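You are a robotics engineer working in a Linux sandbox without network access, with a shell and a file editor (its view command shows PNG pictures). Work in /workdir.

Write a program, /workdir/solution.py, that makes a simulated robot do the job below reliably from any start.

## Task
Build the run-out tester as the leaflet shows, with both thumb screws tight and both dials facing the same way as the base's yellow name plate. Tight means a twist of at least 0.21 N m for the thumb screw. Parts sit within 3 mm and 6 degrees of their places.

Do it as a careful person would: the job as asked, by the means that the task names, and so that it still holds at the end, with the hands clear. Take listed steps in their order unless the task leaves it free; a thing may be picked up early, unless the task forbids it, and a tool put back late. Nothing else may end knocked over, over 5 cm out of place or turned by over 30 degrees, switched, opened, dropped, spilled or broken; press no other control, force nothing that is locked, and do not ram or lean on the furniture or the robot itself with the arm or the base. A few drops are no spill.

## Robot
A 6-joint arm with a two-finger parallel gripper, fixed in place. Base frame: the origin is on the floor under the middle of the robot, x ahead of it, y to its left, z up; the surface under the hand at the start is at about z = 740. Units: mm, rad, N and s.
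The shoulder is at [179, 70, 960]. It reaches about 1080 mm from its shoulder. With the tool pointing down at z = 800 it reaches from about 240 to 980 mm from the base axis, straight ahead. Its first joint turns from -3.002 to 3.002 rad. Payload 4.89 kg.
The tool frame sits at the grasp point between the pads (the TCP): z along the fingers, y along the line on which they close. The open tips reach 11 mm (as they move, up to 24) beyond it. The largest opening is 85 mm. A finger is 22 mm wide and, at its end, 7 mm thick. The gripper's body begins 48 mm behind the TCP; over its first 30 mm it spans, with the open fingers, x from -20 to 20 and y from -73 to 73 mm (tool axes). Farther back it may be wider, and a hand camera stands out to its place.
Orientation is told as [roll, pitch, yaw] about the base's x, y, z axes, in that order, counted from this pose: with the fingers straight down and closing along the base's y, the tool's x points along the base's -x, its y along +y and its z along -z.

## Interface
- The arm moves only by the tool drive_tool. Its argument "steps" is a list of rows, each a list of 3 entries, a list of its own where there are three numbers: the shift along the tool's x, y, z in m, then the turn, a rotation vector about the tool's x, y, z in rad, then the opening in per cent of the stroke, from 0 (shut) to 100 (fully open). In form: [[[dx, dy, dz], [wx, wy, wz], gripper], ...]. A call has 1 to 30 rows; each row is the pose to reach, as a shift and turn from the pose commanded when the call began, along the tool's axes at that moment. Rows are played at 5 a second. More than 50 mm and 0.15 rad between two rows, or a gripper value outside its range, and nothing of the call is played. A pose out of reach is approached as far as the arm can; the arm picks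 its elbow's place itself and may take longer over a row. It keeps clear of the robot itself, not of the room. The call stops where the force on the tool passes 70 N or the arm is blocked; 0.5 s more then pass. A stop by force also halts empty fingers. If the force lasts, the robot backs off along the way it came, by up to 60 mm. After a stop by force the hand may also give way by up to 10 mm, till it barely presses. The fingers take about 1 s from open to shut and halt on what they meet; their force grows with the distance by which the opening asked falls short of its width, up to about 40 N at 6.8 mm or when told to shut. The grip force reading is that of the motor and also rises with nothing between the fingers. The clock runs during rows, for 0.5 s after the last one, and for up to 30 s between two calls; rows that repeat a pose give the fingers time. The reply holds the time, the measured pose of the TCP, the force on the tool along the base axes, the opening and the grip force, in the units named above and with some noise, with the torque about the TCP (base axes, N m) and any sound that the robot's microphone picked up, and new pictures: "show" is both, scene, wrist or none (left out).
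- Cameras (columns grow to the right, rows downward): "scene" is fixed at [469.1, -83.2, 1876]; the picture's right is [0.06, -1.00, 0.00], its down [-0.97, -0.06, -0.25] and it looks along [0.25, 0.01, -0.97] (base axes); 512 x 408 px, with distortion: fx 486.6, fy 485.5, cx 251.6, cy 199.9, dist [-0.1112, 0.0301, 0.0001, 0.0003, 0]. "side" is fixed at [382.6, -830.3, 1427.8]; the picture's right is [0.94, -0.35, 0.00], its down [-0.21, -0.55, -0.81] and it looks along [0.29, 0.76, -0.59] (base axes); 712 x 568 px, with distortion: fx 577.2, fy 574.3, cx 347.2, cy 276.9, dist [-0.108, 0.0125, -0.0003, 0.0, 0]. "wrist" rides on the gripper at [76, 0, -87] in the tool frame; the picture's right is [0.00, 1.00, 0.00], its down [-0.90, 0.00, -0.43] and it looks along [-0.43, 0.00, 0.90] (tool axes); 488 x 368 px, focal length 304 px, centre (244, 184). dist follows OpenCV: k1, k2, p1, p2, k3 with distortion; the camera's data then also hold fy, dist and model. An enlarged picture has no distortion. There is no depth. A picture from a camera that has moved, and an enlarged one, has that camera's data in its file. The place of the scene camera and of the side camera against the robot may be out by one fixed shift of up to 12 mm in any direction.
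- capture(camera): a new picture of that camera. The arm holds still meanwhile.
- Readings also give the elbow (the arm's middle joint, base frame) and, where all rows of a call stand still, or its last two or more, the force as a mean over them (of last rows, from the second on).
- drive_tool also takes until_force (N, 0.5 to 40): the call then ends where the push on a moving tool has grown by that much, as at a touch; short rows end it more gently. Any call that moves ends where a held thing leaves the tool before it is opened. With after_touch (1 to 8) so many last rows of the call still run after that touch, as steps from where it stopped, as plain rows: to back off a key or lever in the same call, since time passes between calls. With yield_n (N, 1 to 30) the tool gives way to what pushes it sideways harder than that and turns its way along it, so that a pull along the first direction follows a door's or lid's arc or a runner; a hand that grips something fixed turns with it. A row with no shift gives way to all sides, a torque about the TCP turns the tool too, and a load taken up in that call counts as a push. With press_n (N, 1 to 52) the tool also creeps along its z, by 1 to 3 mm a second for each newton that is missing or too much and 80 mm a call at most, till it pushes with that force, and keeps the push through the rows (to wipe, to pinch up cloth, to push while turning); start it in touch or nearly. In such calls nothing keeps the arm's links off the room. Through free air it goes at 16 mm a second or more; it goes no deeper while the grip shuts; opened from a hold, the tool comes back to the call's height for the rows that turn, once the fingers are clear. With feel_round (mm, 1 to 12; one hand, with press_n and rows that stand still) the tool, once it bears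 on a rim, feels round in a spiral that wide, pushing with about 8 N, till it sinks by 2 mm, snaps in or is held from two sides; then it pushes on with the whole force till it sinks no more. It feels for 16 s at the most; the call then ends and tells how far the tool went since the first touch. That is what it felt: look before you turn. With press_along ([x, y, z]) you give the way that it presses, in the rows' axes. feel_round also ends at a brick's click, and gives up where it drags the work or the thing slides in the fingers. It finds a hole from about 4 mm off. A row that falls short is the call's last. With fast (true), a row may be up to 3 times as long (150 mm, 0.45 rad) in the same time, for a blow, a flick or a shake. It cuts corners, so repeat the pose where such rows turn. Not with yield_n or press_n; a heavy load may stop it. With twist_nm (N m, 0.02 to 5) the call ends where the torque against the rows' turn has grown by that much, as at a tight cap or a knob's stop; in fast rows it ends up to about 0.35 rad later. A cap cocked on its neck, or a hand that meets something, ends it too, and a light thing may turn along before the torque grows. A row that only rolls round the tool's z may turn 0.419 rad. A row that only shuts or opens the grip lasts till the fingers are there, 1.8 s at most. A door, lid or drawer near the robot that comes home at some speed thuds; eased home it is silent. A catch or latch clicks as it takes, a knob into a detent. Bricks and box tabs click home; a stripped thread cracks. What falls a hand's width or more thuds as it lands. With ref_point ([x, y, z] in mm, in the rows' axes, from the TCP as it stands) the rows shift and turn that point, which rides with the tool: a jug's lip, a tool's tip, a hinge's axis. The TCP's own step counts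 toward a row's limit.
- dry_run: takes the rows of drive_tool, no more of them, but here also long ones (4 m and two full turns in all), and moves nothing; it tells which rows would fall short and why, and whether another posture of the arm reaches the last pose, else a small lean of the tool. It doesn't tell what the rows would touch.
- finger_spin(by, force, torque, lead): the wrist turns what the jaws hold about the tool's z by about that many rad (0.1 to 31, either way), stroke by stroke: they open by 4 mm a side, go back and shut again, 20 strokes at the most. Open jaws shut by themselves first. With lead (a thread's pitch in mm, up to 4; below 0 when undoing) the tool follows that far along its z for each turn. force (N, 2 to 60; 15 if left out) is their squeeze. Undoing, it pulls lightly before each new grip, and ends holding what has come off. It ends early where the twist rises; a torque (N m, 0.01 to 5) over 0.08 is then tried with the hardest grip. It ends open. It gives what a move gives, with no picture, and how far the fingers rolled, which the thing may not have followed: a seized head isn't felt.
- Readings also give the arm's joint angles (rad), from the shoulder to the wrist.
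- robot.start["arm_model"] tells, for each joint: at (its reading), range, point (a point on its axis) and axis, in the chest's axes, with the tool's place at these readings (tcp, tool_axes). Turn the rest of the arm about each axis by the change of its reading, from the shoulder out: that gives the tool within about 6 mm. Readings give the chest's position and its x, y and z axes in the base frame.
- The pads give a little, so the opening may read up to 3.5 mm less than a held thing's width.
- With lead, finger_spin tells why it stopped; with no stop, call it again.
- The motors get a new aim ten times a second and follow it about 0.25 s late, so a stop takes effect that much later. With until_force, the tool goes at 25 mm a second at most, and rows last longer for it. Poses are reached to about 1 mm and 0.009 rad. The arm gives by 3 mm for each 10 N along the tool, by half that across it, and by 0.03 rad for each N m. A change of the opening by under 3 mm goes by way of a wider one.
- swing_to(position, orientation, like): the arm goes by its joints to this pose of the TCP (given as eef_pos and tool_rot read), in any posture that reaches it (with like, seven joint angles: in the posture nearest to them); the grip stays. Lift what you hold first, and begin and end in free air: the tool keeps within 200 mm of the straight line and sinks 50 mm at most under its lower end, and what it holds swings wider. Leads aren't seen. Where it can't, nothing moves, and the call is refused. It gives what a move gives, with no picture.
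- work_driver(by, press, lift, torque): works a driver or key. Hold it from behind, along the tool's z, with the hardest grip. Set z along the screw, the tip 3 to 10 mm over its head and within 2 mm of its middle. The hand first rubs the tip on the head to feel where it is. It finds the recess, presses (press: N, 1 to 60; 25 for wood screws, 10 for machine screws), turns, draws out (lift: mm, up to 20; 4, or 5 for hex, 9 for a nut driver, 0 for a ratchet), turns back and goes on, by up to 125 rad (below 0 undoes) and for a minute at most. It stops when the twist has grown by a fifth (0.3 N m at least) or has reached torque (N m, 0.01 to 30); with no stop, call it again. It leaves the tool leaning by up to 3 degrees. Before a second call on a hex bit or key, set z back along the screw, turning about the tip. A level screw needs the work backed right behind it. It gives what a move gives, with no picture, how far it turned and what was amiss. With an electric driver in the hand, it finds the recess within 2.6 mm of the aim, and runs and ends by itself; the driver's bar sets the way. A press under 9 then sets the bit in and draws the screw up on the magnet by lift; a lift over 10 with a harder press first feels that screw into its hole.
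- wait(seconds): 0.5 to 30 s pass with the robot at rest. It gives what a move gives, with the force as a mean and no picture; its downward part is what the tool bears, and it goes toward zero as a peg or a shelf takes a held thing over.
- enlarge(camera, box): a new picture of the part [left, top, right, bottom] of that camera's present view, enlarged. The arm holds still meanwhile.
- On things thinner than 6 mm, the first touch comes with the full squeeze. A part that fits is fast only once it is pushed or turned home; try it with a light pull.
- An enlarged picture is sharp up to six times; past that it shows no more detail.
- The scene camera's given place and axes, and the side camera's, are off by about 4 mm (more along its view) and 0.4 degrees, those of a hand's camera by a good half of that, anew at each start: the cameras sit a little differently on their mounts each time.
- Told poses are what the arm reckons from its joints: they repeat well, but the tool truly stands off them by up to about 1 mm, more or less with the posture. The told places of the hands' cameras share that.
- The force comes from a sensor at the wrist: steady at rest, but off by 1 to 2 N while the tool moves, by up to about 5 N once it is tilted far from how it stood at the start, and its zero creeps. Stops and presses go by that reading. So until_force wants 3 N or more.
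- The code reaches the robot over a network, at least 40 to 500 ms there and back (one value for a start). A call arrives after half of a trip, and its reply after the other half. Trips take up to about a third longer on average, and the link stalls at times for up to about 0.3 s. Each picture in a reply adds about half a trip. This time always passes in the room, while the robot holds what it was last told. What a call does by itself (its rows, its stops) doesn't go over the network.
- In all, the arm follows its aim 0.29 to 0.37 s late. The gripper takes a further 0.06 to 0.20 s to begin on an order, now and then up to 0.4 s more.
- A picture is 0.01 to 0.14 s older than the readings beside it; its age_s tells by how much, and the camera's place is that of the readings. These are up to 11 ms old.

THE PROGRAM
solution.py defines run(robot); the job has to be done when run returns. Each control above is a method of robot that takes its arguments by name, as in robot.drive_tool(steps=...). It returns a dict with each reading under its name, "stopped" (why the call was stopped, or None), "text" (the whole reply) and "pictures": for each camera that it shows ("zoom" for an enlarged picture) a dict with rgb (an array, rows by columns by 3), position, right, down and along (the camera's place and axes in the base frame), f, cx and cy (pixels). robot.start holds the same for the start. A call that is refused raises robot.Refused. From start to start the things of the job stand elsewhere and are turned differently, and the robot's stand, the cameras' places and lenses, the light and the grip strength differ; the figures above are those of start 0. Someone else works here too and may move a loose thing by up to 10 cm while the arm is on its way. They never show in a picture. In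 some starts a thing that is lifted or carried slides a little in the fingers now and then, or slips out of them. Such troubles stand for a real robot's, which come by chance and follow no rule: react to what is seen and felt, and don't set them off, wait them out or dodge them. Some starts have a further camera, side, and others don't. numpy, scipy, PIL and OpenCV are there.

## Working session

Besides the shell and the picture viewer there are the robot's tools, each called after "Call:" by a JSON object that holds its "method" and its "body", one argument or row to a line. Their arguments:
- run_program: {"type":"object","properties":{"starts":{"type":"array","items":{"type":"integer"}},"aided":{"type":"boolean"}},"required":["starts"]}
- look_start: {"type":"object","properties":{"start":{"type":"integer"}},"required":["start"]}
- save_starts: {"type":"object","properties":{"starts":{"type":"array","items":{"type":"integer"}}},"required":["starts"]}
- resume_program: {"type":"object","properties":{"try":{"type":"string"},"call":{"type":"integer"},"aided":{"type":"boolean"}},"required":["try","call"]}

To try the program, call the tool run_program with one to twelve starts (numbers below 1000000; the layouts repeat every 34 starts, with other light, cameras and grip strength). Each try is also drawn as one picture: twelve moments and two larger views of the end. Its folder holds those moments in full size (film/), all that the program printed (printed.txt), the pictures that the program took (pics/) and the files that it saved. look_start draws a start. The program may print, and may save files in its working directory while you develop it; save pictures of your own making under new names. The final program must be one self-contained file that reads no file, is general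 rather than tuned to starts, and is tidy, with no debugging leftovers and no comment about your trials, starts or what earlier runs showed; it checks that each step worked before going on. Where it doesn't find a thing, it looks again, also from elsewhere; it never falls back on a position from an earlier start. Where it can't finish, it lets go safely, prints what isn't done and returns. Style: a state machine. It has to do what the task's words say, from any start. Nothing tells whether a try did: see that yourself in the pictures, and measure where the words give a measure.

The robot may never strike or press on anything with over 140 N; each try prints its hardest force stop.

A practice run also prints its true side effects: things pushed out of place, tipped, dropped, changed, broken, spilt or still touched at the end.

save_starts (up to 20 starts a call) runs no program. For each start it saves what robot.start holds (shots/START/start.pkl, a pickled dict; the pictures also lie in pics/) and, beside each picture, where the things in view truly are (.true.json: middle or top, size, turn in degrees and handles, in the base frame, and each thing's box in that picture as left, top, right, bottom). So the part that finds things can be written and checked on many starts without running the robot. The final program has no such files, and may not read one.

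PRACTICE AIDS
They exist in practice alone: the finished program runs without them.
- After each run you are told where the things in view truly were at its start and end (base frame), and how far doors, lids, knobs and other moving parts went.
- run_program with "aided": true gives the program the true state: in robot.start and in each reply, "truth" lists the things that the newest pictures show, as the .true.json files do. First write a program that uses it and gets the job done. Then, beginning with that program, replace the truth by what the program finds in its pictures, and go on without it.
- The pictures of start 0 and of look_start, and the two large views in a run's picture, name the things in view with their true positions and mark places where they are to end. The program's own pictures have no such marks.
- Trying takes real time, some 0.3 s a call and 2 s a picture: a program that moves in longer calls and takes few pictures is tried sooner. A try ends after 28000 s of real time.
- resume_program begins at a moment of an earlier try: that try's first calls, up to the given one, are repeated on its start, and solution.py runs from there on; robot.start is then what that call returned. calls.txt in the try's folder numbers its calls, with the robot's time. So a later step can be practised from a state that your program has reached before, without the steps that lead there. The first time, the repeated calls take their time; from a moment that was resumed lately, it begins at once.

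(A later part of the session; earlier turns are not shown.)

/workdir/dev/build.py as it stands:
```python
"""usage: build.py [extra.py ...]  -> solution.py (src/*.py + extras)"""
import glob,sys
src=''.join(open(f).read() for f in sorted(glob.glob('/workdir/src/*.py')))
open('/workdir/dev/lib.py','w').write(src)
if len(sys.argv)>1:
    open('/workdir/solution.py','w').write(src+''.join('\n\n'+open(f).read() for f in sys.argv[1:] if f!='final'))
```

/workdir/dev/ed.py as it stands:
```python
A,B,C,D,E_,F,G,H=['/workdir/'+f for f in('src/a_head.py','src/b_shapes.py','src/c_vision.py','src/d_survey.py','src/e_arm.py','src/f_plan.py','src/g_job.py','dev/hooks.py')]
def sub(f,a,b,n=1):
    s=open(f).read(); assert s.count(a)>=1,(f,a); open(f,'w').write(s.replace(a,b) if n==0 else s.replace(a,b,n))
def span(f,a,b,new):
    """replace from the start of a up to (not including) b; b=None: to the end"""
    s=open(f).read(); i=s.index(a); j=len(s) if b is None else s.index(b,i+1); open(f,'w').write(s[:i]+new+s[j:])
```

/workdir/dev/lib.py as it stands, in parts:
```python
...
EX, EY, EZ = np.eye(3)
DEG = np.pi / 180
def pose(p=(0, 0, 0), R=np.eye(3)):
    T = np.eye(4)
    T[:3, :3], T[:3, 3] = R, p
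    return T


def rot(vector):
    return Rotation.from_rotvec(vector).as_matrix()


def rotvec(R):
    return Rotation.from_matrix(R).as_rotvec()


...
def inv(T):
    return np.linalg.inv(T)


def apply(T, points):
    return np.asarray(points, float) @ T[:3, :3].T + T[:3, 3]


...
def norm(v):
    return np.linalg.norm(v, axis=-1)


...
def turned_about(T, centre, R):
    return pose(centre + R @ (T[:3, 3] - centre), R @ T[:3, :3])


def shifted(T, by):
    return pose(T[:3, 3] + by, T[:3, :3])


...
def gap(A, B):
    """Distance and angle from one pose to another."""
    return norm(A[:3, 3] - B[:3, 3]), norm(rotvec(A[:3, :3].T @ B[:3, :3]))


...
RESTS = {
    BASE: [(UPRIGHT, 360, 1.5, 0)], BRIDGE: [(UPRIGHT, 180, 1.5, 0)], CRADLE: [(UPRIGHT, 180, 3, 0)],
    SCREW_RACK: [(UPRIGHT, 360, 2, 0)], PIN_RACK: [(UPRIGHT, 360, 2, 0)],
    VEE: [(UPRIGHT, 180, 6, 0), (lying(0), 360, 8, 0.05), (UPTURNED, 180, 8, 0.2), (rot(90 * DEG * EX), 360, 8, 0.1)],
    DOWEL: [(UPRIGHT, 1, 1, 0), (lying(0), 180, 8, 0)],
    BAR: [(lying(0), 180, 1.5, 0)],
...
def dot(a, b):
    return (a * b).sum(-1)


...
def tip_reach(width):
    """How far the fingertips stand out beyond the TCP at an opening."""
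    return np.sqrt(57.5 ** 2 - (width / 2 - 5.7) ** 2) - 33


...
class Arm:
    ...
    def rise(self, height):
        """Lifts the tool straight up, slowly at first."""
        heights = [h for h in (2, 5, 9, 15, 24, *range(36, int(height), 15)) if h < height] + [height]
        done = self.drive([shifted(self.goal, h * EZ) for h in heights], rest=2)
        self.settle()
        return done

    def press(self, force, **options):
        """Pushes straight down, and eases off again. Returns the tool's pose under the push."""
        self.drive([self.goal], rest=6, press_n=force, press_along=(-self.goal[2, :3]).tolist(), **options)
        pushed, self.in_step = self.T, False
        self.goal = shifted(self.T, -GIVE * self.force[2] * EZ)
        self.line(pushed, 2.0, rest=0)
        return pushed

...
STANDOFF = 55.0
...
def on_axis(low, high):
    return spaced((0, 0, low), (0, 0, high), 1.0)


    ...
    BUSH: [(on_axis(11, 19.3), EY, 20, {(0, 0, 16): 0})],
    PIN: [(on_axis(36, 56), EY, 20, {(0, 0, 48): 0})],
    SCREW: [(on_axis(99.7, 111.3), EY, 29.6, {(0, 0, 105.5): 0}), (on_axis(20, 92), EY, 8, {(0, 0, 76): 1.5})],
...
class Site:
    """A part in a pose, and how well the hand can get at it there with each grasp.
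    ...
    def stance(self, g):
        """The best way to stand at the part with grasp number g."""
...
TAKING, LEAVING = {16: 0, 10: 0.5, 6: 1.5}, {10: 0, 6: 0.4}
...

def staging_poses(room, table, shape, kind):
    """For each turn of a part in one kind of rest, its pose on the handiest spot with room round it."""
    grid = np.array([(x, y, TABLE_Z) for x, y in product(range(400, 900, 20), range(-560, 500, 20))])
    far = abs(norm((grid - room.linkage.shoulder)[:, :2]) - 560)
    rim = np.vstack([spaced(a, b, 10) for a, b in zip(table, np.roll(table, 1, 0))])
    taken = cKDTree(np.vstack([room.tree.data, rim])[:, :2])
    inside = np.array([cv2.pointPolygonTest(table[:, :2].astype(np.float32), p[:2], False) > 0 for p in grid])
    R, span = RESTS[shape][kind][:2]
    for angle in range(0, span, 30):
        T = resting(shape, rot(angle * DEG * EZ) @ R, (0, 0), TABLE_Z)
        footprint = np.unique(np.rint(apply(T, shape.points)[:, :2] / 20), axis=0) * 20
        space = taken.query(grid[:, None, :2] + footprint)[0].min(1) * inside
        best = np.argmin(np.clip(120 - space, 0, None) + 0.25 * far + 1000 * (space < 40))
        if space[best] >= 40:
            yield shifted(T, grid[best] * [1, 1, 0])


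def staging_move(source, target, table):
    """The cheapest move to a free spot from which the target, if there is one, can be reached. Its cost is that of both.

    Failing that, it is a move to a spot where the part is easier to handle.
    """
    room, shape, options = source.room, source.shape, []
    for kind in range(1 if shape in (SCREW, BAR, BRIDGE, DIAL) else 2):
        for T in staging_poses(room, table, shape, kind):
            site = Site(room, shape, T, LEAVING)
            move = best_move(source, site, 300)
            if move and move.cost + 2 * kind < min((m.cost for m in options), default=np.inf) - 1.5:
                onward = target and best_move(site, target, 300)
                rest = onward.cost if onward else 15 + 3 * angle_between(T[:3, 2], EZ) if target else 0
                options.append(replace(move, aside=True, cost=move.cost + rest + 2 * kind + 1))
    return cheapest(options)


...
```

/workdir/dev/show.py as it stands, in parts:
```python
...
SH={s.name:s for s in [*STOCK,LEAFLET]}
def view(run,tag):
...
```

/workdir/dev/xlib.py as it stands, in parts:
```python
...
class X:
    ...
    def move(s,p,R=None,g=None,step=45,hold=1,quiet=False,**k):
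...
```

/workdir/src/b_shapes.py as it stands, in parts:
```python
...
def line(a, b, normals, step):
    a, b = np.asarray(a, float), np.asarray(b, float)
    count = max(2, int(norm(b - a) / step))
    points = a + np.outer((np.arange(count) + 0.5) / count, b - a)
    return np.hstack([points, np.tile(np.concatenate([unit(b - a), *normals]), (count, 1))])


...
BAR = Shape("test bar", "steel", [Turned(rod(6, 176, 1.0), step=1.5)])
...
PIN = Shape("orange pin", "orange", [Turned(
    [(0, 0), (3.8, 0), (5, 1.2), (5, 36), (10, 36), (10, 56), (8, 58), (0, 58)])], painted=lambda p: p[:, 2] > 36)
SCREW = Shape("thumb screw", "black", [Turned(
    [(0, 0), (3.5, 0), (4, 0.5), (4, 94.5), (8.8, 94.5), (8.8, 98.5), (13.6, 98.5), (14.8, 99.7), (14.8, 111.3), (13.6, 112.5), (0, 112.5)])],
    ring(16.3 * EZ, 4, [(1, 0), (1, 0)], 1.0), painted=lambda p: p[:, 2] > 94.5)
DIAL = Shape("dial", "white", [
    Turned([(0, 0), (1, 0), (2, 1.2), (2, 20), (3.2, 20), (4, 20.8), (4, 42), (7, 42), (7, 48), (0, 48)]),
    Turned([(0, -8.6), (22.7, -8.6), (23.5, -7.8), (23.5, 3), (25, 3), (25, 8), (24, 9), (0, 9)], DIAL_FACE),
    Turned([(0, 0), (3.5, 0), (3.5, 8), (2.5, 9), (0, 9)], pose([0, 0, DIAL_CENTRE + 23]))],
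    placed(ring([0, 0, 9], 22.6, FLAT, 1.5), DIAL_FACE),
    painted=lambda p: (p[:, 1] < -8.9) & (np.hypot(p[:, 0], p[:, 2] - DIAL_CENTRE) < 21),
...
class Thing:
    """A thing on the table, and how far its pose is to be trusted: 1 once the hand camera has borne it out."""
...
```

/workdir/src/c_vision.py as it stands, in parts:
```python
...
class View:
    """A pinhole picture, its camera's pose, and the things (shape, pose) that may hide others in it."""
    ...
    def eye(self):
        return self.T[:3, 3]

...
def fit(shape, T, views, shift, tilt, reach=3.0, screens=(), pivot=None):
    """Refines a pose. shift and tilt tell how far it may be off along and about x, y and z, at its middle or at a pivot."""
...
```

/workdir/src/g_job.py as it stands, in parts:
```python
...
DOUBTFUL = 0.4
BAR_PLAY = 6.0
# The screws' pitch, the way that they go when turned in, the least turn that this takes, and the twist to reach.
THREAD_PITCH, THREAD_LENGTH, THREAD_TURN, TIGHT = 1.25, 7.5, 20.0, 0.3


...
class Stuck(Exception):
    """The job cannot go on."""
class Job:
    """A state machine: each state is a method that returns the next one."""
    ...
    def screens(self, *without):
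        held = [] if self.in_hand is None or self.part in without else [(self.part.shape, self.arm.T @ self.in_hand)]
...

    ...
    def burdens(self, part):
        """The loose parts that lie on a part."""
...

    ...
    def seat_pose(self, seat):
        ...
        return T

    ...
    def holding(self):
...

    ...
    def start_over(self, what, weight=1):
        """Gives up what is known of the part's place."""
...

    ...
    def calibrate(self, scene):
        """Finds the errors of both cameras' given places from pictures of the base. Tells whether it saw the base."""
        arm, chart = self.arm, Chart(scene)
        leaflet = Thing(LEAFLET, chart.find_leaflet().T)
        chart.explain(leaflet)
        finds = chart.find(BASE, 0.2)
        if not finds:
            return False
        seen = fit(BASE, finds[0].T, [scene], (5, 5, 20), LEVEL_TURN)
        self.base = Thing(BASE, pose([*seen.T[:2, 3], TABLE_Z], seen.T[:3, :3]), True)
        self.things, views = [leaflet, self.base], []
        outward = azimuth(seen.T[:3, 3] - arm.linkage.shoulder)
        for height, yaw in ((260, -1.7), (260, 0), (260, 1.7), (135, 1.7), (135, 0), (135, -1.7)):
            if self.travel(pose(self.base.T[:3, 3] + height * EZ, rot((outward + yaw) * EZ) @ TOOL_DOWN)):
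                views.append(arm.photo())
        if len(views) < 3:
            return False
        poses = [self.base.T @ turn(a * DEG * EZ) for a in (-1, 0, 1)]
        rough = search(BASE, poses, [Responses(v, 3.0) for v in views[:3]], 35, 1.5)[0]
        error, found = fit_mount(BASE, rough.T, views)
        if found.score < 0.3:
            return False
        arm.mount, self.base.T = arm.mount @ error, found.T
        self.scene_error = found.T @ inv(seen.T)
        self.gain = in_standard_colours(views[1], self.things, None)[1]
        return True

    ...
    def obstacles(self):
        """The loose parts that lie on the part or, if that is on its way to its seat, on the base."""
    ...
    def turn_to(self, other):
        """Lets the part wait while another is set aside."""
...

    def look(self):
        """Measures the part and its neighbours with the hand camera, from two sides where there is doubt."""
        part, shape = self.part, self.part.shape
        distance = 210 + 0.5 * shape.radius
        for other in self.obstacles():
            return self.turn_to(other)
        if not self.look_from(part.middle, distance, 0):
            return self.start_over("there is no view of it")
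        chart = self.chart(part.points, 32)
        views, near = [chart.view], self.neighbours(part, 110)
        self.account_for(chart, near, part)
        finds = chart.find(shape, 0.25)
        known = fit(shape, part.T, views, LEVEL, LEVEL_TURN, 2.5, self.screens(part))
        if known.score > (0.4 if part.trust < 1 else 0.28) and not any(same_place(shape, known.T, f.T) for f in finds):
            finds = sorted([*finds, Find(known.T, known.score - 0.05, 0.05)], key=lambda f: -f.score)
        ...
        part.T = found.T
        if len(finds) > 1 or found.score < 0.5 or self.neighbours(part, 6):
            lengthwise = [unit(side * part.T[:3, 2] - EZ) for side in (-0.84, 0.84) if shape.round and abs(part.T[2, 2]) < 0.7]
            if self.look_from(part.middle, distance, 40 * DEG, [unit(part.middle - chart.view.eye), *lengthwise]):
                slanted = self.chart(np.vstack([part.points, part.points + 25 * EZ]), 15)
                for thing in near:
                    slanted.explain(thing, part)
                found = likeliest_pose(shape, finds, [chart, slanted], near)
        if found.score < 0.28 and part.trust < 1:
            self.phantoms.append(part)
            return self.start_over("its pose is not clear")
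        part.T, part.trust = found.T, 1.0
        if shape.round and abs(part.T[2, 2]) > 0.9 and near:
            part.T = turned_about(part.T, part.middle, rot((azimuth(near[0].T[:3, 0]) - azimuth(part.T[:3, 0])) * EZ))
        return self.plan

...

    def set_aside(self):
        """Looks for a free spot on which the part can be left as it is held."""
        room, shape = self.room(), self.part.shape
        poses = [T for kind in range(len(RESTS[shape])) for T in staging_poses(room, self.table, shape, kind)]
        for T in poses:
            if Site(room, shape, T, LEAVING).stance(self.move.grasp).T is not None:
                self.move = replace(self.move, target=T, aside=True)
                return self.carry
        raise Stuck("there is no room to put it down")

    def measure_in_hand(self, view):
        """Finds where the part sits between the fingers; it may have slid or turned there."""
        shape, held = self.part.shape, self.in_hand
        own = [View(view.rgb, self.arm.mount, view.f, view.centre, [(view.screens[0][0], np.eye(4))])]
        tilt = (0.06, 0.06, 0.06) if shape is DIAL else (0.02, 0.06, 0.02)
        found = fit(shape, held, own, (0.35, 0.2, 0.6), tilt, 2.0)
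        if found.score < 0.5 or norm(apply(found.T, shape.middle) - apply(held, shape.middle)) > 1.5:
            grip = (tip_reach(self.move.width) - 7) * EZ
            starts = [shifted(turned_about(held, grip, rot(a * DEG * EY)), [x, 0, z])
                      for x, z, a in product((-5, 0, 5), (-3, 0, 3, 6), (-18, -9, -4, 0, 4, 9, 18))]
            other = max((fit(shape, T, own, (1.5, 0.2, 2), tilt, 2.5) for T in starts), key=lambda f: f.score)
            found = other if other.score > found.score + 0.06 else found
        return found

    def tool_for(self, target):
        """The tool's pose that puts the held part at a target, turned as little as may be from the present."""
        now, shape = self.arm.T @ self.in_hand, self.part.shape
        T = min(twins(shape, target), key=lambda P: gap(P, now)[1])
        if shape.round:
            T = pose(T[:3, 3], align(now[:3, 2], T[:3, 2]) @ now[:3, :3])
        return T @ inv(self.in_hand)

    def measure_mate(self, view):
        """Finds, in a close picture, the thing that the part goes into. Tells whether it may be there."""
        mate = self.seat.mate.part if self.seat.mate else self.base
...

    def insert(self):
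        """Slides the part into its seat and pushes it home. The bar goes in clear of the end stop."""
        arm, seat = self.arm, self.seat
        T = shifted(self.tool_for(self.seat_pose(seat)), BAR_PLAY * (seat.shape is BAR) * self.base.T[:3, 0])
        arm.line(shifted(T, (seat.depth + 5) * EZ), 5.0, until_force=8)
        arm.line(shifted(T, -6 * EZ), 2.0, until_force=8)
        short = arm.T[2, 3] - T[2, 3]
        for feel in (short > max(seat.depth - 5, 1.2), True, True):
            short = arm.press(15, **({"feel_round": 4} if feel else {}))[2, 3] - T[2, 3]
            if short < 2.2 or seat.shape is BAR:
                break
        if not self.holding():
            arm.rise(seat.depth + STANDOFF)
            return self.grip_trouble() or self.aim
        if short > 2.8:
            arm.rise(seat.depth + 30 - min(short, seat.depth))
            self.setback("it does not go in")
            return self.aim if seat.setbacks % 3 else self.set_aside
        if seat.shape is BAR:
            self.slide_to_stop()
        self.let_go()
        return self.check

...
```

```bash
cd /workdir/dev; python3 - <<'E'
from ed import *
sub(B,'[(0, 0), (3.8, 0), (5, 1.2), (5, 36), (10, 36), (10, 56), (8, 58), (0, 58)])], painted=lambda p: p[:, 2] > 36)','[(0, 0), (3.8, 0), (5, 1.2), (5, 34.5), (10, 34.5), (10, 54), (8, 56), (0, 56)])], painted=lambda p: p[:, 2] > 34.5)')
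sub(F,'PIN: [(on_axis(36, 56), EY, 20, {(0, 0, 48): 0})]','PIN: [(on_axis(34.5, 54), EY, 20, {(0, 0, 46): 0})]')
sub(F,'''def staging_poses(room, table, shape, kind):
    """For each turn of a part in one kind of rest, its pose on the handiest spot with room round it."""''','''def staging_poses(room, table, shape, R, span=360):
    """For each turn of a part about the vertical, from this rotation on, its pose on the handiest spot with room round it."""''')
sub(F,'''    R, span = RESTS[shape][kind][:2]
''','')
sub(F,'for T in staging_poses(room, table, shape, kind):','for T in staging_poses(room, table, shape, *RESTS[shape][kind][:2]):')
span(G,'    def set_aside(self):','    def tool_for(','''    def set_aside(self):
        """Looks for a free spot on which the part can be left as it is held: at rest, or else as flat as may be."""
        room, shape, now = self.room(), self.part.shape, (self.arm.T @ self.in_hand)[:3, :3]
        swings = [rot(a * DEG * self.arm.T[:3, 1]) @ now for a in range(-90, 91, 15)]
        swings.sort(key=lambda R: (shape.points.mean(0) - shape.points) .dot(R[2]).max())
        for R in [rest[0] for rest in RESTS[shape]] + swings:
            for T in staging_poses(room, self.table, shape, R, 1 if shape.round and R[2, 2] == 1 else 360):
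                if Site(room, shape, T, LEAVING).stance(self.move.grasp).T is not None:
                    self.move = replace(self.move, target=T, aside=True)
                    return self.carry
        raise Stuck("there is no room to put it down")

    def pinch(self):
        """The point, in the tool's frame, midway between the places where the pads bear on the part."""
        points = apply(self.in_hand, self.part.shape.points)
        off_pad = np.maximum(abs(points - (tip_reach(self.move.width) - 19) * EZ)[:, ::2] - [11, 19], 0).max(1)
        bearing = abs(points[:, 1]) - off_pad
        return points[bearing > bearing.max() - 0.8].mean(0) * [1, 0, 1]

    def measure_in_hand(self, view):
        """Finds where the part sits between the fingers; it may have slid or turned there."""
        shape, held, pinch = self.part.shape, self.in_hand, self.pinch()
        own = [View(view.rgb, self.arm.mount, view.f, view.centre, [(view.screens[0][0], np.eye(4))])]
        tilt = (0.06, 0.06, 0.06) if shape is DIAL else (0.02, 0.06, 0.02)
        found = fit(shape, held, own, (0.35, 0.2, 0.6), tilt, 2.0, pivot=pinch)
        if found.score < 0.56 or norm(apply(found.T @ inv(held), pinch) - pinch) > 1.2 or gap(found.T, held)[1] > 2.5 * DEG:
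            starts = [(shifted(turned_about(held, pinch, rot(a * DEG * EY)), shift), pinch + shift)
                      for shift in np.array(list(product((-4, 0, 4), (0,), range(-3, 13, 3)))) for a in (-19, -11, -5, 0, 5, 11, 19)]
            other = max((fit(shape, T, own, (1.2, 0.2, 1.2), tilt, 2.0, pivot=p) for T, p in starts),
                        key=lambda f: f.score - 0.003 * norm(apply(f.T, shape.points) - apply(held, shape.points)).mean())
            found = other if other.score > found.score + 0.05 else found
        return found

''')
sub(G,'(shape.points.mean(0) - shape.points) .dot(R[2]).max()','((shape.points.mean(0) - shape.points) @ R[2]).max()')
span(G,'    def insert(self):','        if not self.holding():\n            arm.rise(seat.depth + STANDOFF)','''    def enter(self):
        """Brings the part's foot over its seat, and returns the tool's pose for the seated part.

        A long part may have swung between the fingers unseen, so its tip is tried in the hole to either side.
        """
        arm, seat, held, pinch = self.arm, self.seat, self.in_hand, self.pinch()
        for swing in SWINGS.get(seat.shape, (0,)):
            self.in_hand = turned_about(held, pinch, rot(swing * DEG * EY))
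            T = shifted(self.tool_for(self.seat_pose(seat)), BAR_PLAY * (seat.shape is BAR) * self.base.T[:3, 0])
            arm.line(shifted(T, (seat.depth + 5) * EZ), 5.0, until_force=8)
            if seat.shape not in SWINGS or arm.line(shifted(T, (seat.depth - 7) * EZ), 1.5, until_force=5):
                break
            arm.rise(5 + seat.depth + T[2, 3] - arm.goal[2, 3])
        return T

    def push_home(self, T):
        """Slides the part down to a pose of the tool, feeling round where it catches. Returns how far it falls short."""
        arm, seat = self.arm, self.seat
        for tries_left in (2, 1, 0):
            arm.line(pose([*arm.goal[:2, 3], T[2, 3] - 6], T[:3, :3]), 2.0, until_force=8)
            short = arm.T[2, 3] - T[2, 3]
            if short < max(seat.depth - 5, 1.2) or not tries_left:
                short = arm.press(15)[2, 3] - T[2, 3]
                if short < 2.2 or seat.shape is BAR:
                    break
            if not tries_left or seat.shape is DIAL and short > 26:
                break
            arm.press(15, feel_round=4)
        return short

    def insert(self):
        """Slides the part into its seat and pushes it home. The bar goes in clear of the end stop."""
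        arm, seat = self.arm, self.seat
        short = self.push_home(self.enter())
''')
sub(G,'BAR_PLAY = 6.0\n','''BAR_PLAY = 6.0
# By how many degrees a long part may have swung between the fingers, in the order in which that is tried.
SWINGS = {DIAL: (0, 3.3, -3.3, 6.6, -6.6, 0), SCREW: (0, 1.3, -1.3, 0)}
''')
sub(G,'''        distance = 210 + 0.5 * shape.radius
        for other in self.obstacles():
            return self.turn_to(other)
        if not''','''        distance = 210 + 0.5 * shape.radius
        if not''')
sub(G,'''        if not finds:
            self.phantoms.append(part)
            return self.start_over("it is not where it was")''','''        if not finds:
            return self.lose_sight("it is not where it was")''')
sub(G,'''        if found.score < 0.28 and part.trust < 1:
            self.phantoms.append(part)
            return self.start_over("its pose is not clear")''','''        if found.score < 0.28 and part.trust < 1:
            return self.lose_sight("its pose is not clear")''')
sub(G,'''    def look(self):''','''    def lose_sight(self, what):
        """Uncovers a part that does not show well, or else strikes it from the stock."""
        for other in self.burdens(self.part):
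            return self.turn_to(other)
        self.phantoms.append(self.part)
        return self.start_over(what)

    def look(self):''')
E
grep -n "def look" -A40 ../src/g_job.py | sed -n '8,45p' | head -5; python3 build.py >/dev/null && cat > t18.py <<'E'
from show import *
import types
for s,tag,name in ((10,'p122','dial'),(10,'p130','dial'),(10,'p116','dial'),(9,'p124','dial'),(6,'p135','dial'),(6,'p058','pillar'),(2,'p031','vee block'),(2,'p051','bridge'),(10,'p061','pillar'),(1,'p075','collar'),(6,'p063','pillar'),(18,'p072','bridge'),(6,'p123','bush'),(6,'p096','thumb screw'),(10,'p087','thumb screw')):
    run=f'015_start{s}'; v=view(run,tag); held=v.d['in_hand']@pose([0,0,1.75*(name=='thumb screw')])
    j=Job.__new__(Job); j.part=Thing(SH[name],None); j.in_hand=held; j.arm=types.SimpleNamespace(mount=inv(v.d['tool'])@v.T); j.move=types.SimpleNamespace(width=round(v.d['width']+.3))
    t=time.time(); f=j.measure_in_hand(v); p=j.pinch()
    print(s,tag,name,'%.1fs %.2f'%(time.time()-t,f.score),'pinch',p,'moved',apply(f.T@inv(held),p)-p,'rot',rotvec(f.T[:3,:3]@held[:3,:3].T)/DEG)
E
python3 t18.py
```

```text
125-        return Chart(view)
126-
127-    def move_base(self, T):
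128-        change = T @ inv(self.base.T)
129-        for thing in self.things:
10 p122 dial 3.2s 0.63 pinch [ 1.43 -0.   16.19] moved [ 2.73 -0.07 -2.24] rot [ 0.9   4.1  -0.07]
10 p130 dial 0.0s 0.63 pinch [ 1.39 -0.   16.22] moved [ 0.41 -0.05  0.03] rot [ 0.39 -0.62  0.08]
10 p116 dial 4.2s 0.66 pinch [-1.53  0.   15.57] moved [-1.11  0.01 -1.32] rot [ 3.49 -0.56 -2.38]
9 p124 dial 4.3s 0.71 pinch [-1.12  0.   15.18] moved [-0.14  0.04 -0.81] rot [-2.    3.04  1.04]
6 p135 dial 3.9s 0.59 pinch [ 0.23 -0.   11.14] moved [ 0.35 -0.24  1.23] rot [ 0.19 -2.64 -3.7 ]
6 p058 pillar 3.1s 0.58 pinch [ 0.99  0.   11.18] moved [ 0.26 -0.18 13.09] rot [-0.77  0.26  0.01]
2 p031 vee block 2.4s 0.74 pinch [-0.09  0.   14.28] moved [-0.6  -0.17  4.76] rot [-0.14 -0.35  0.11]
2 p051 bridge 2.5s 0.63 pinch [ 0.1   0.   19.11] moved [ 0.4  -0.12  2.29] rot [-0.27  0.36  0.21]
10 p061 pillar 3.3s 0.63 pinch [ 0.31 -0.   10.79] moved [ 0.38 -0.1   2.17] rot [-0.04  0.11 -0.  ]
1 p075 collar 2.2s 0.47 pinch [-5.81  0.   17.28] moved [ 0.19 -0.15  6.38] rot [ -0.08 -29.6    0.12]
6 p063 pillar 2.6s 0.49 pinch [-1.18  0.   12.43] moved [-0.41 -0.2   0.25] rot [-0.08  0.93  0.05]
18 p072 bridge 2.1s 0.57 pinch [-0.17  0.   19.5 ] moved [-1.73 -0.1   3.54] rot [ 0.23 -3.25  0.38]
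6 p123 bush 1.7s 0.52 pinch [-3.01 -0.   20.  ] moved [ 0.13 -0.06  0.21] rot [ 0.22  0.05 -0.24]
6 p096 thumb screw 2.5s 0.54 pinch [17.79 -0.    8.05] moved [ 1.62 -0.26 -0.17] rot [0.42 0.24 1.02]
10 p087 thumb screw 2.4s 0.50 pinch [19.85  0.   32.53] moved [ 0.6   0.01 -0.5 ] rot [ 0.03  0.7  -0.06]
```

```bash
cd /workdir; ls; wc -l src/*.py
```

```text
dev
pics
runs
shots
solution.py
src
start0
   100 src/a_head.py
   223 src/b_shapes.py
   184 src/c_vision.py
   440 src/d_survey.py
   179 src/e_arm.py
   391 src/f_plan.py
   722 src/g_job.py
  2239 total
```

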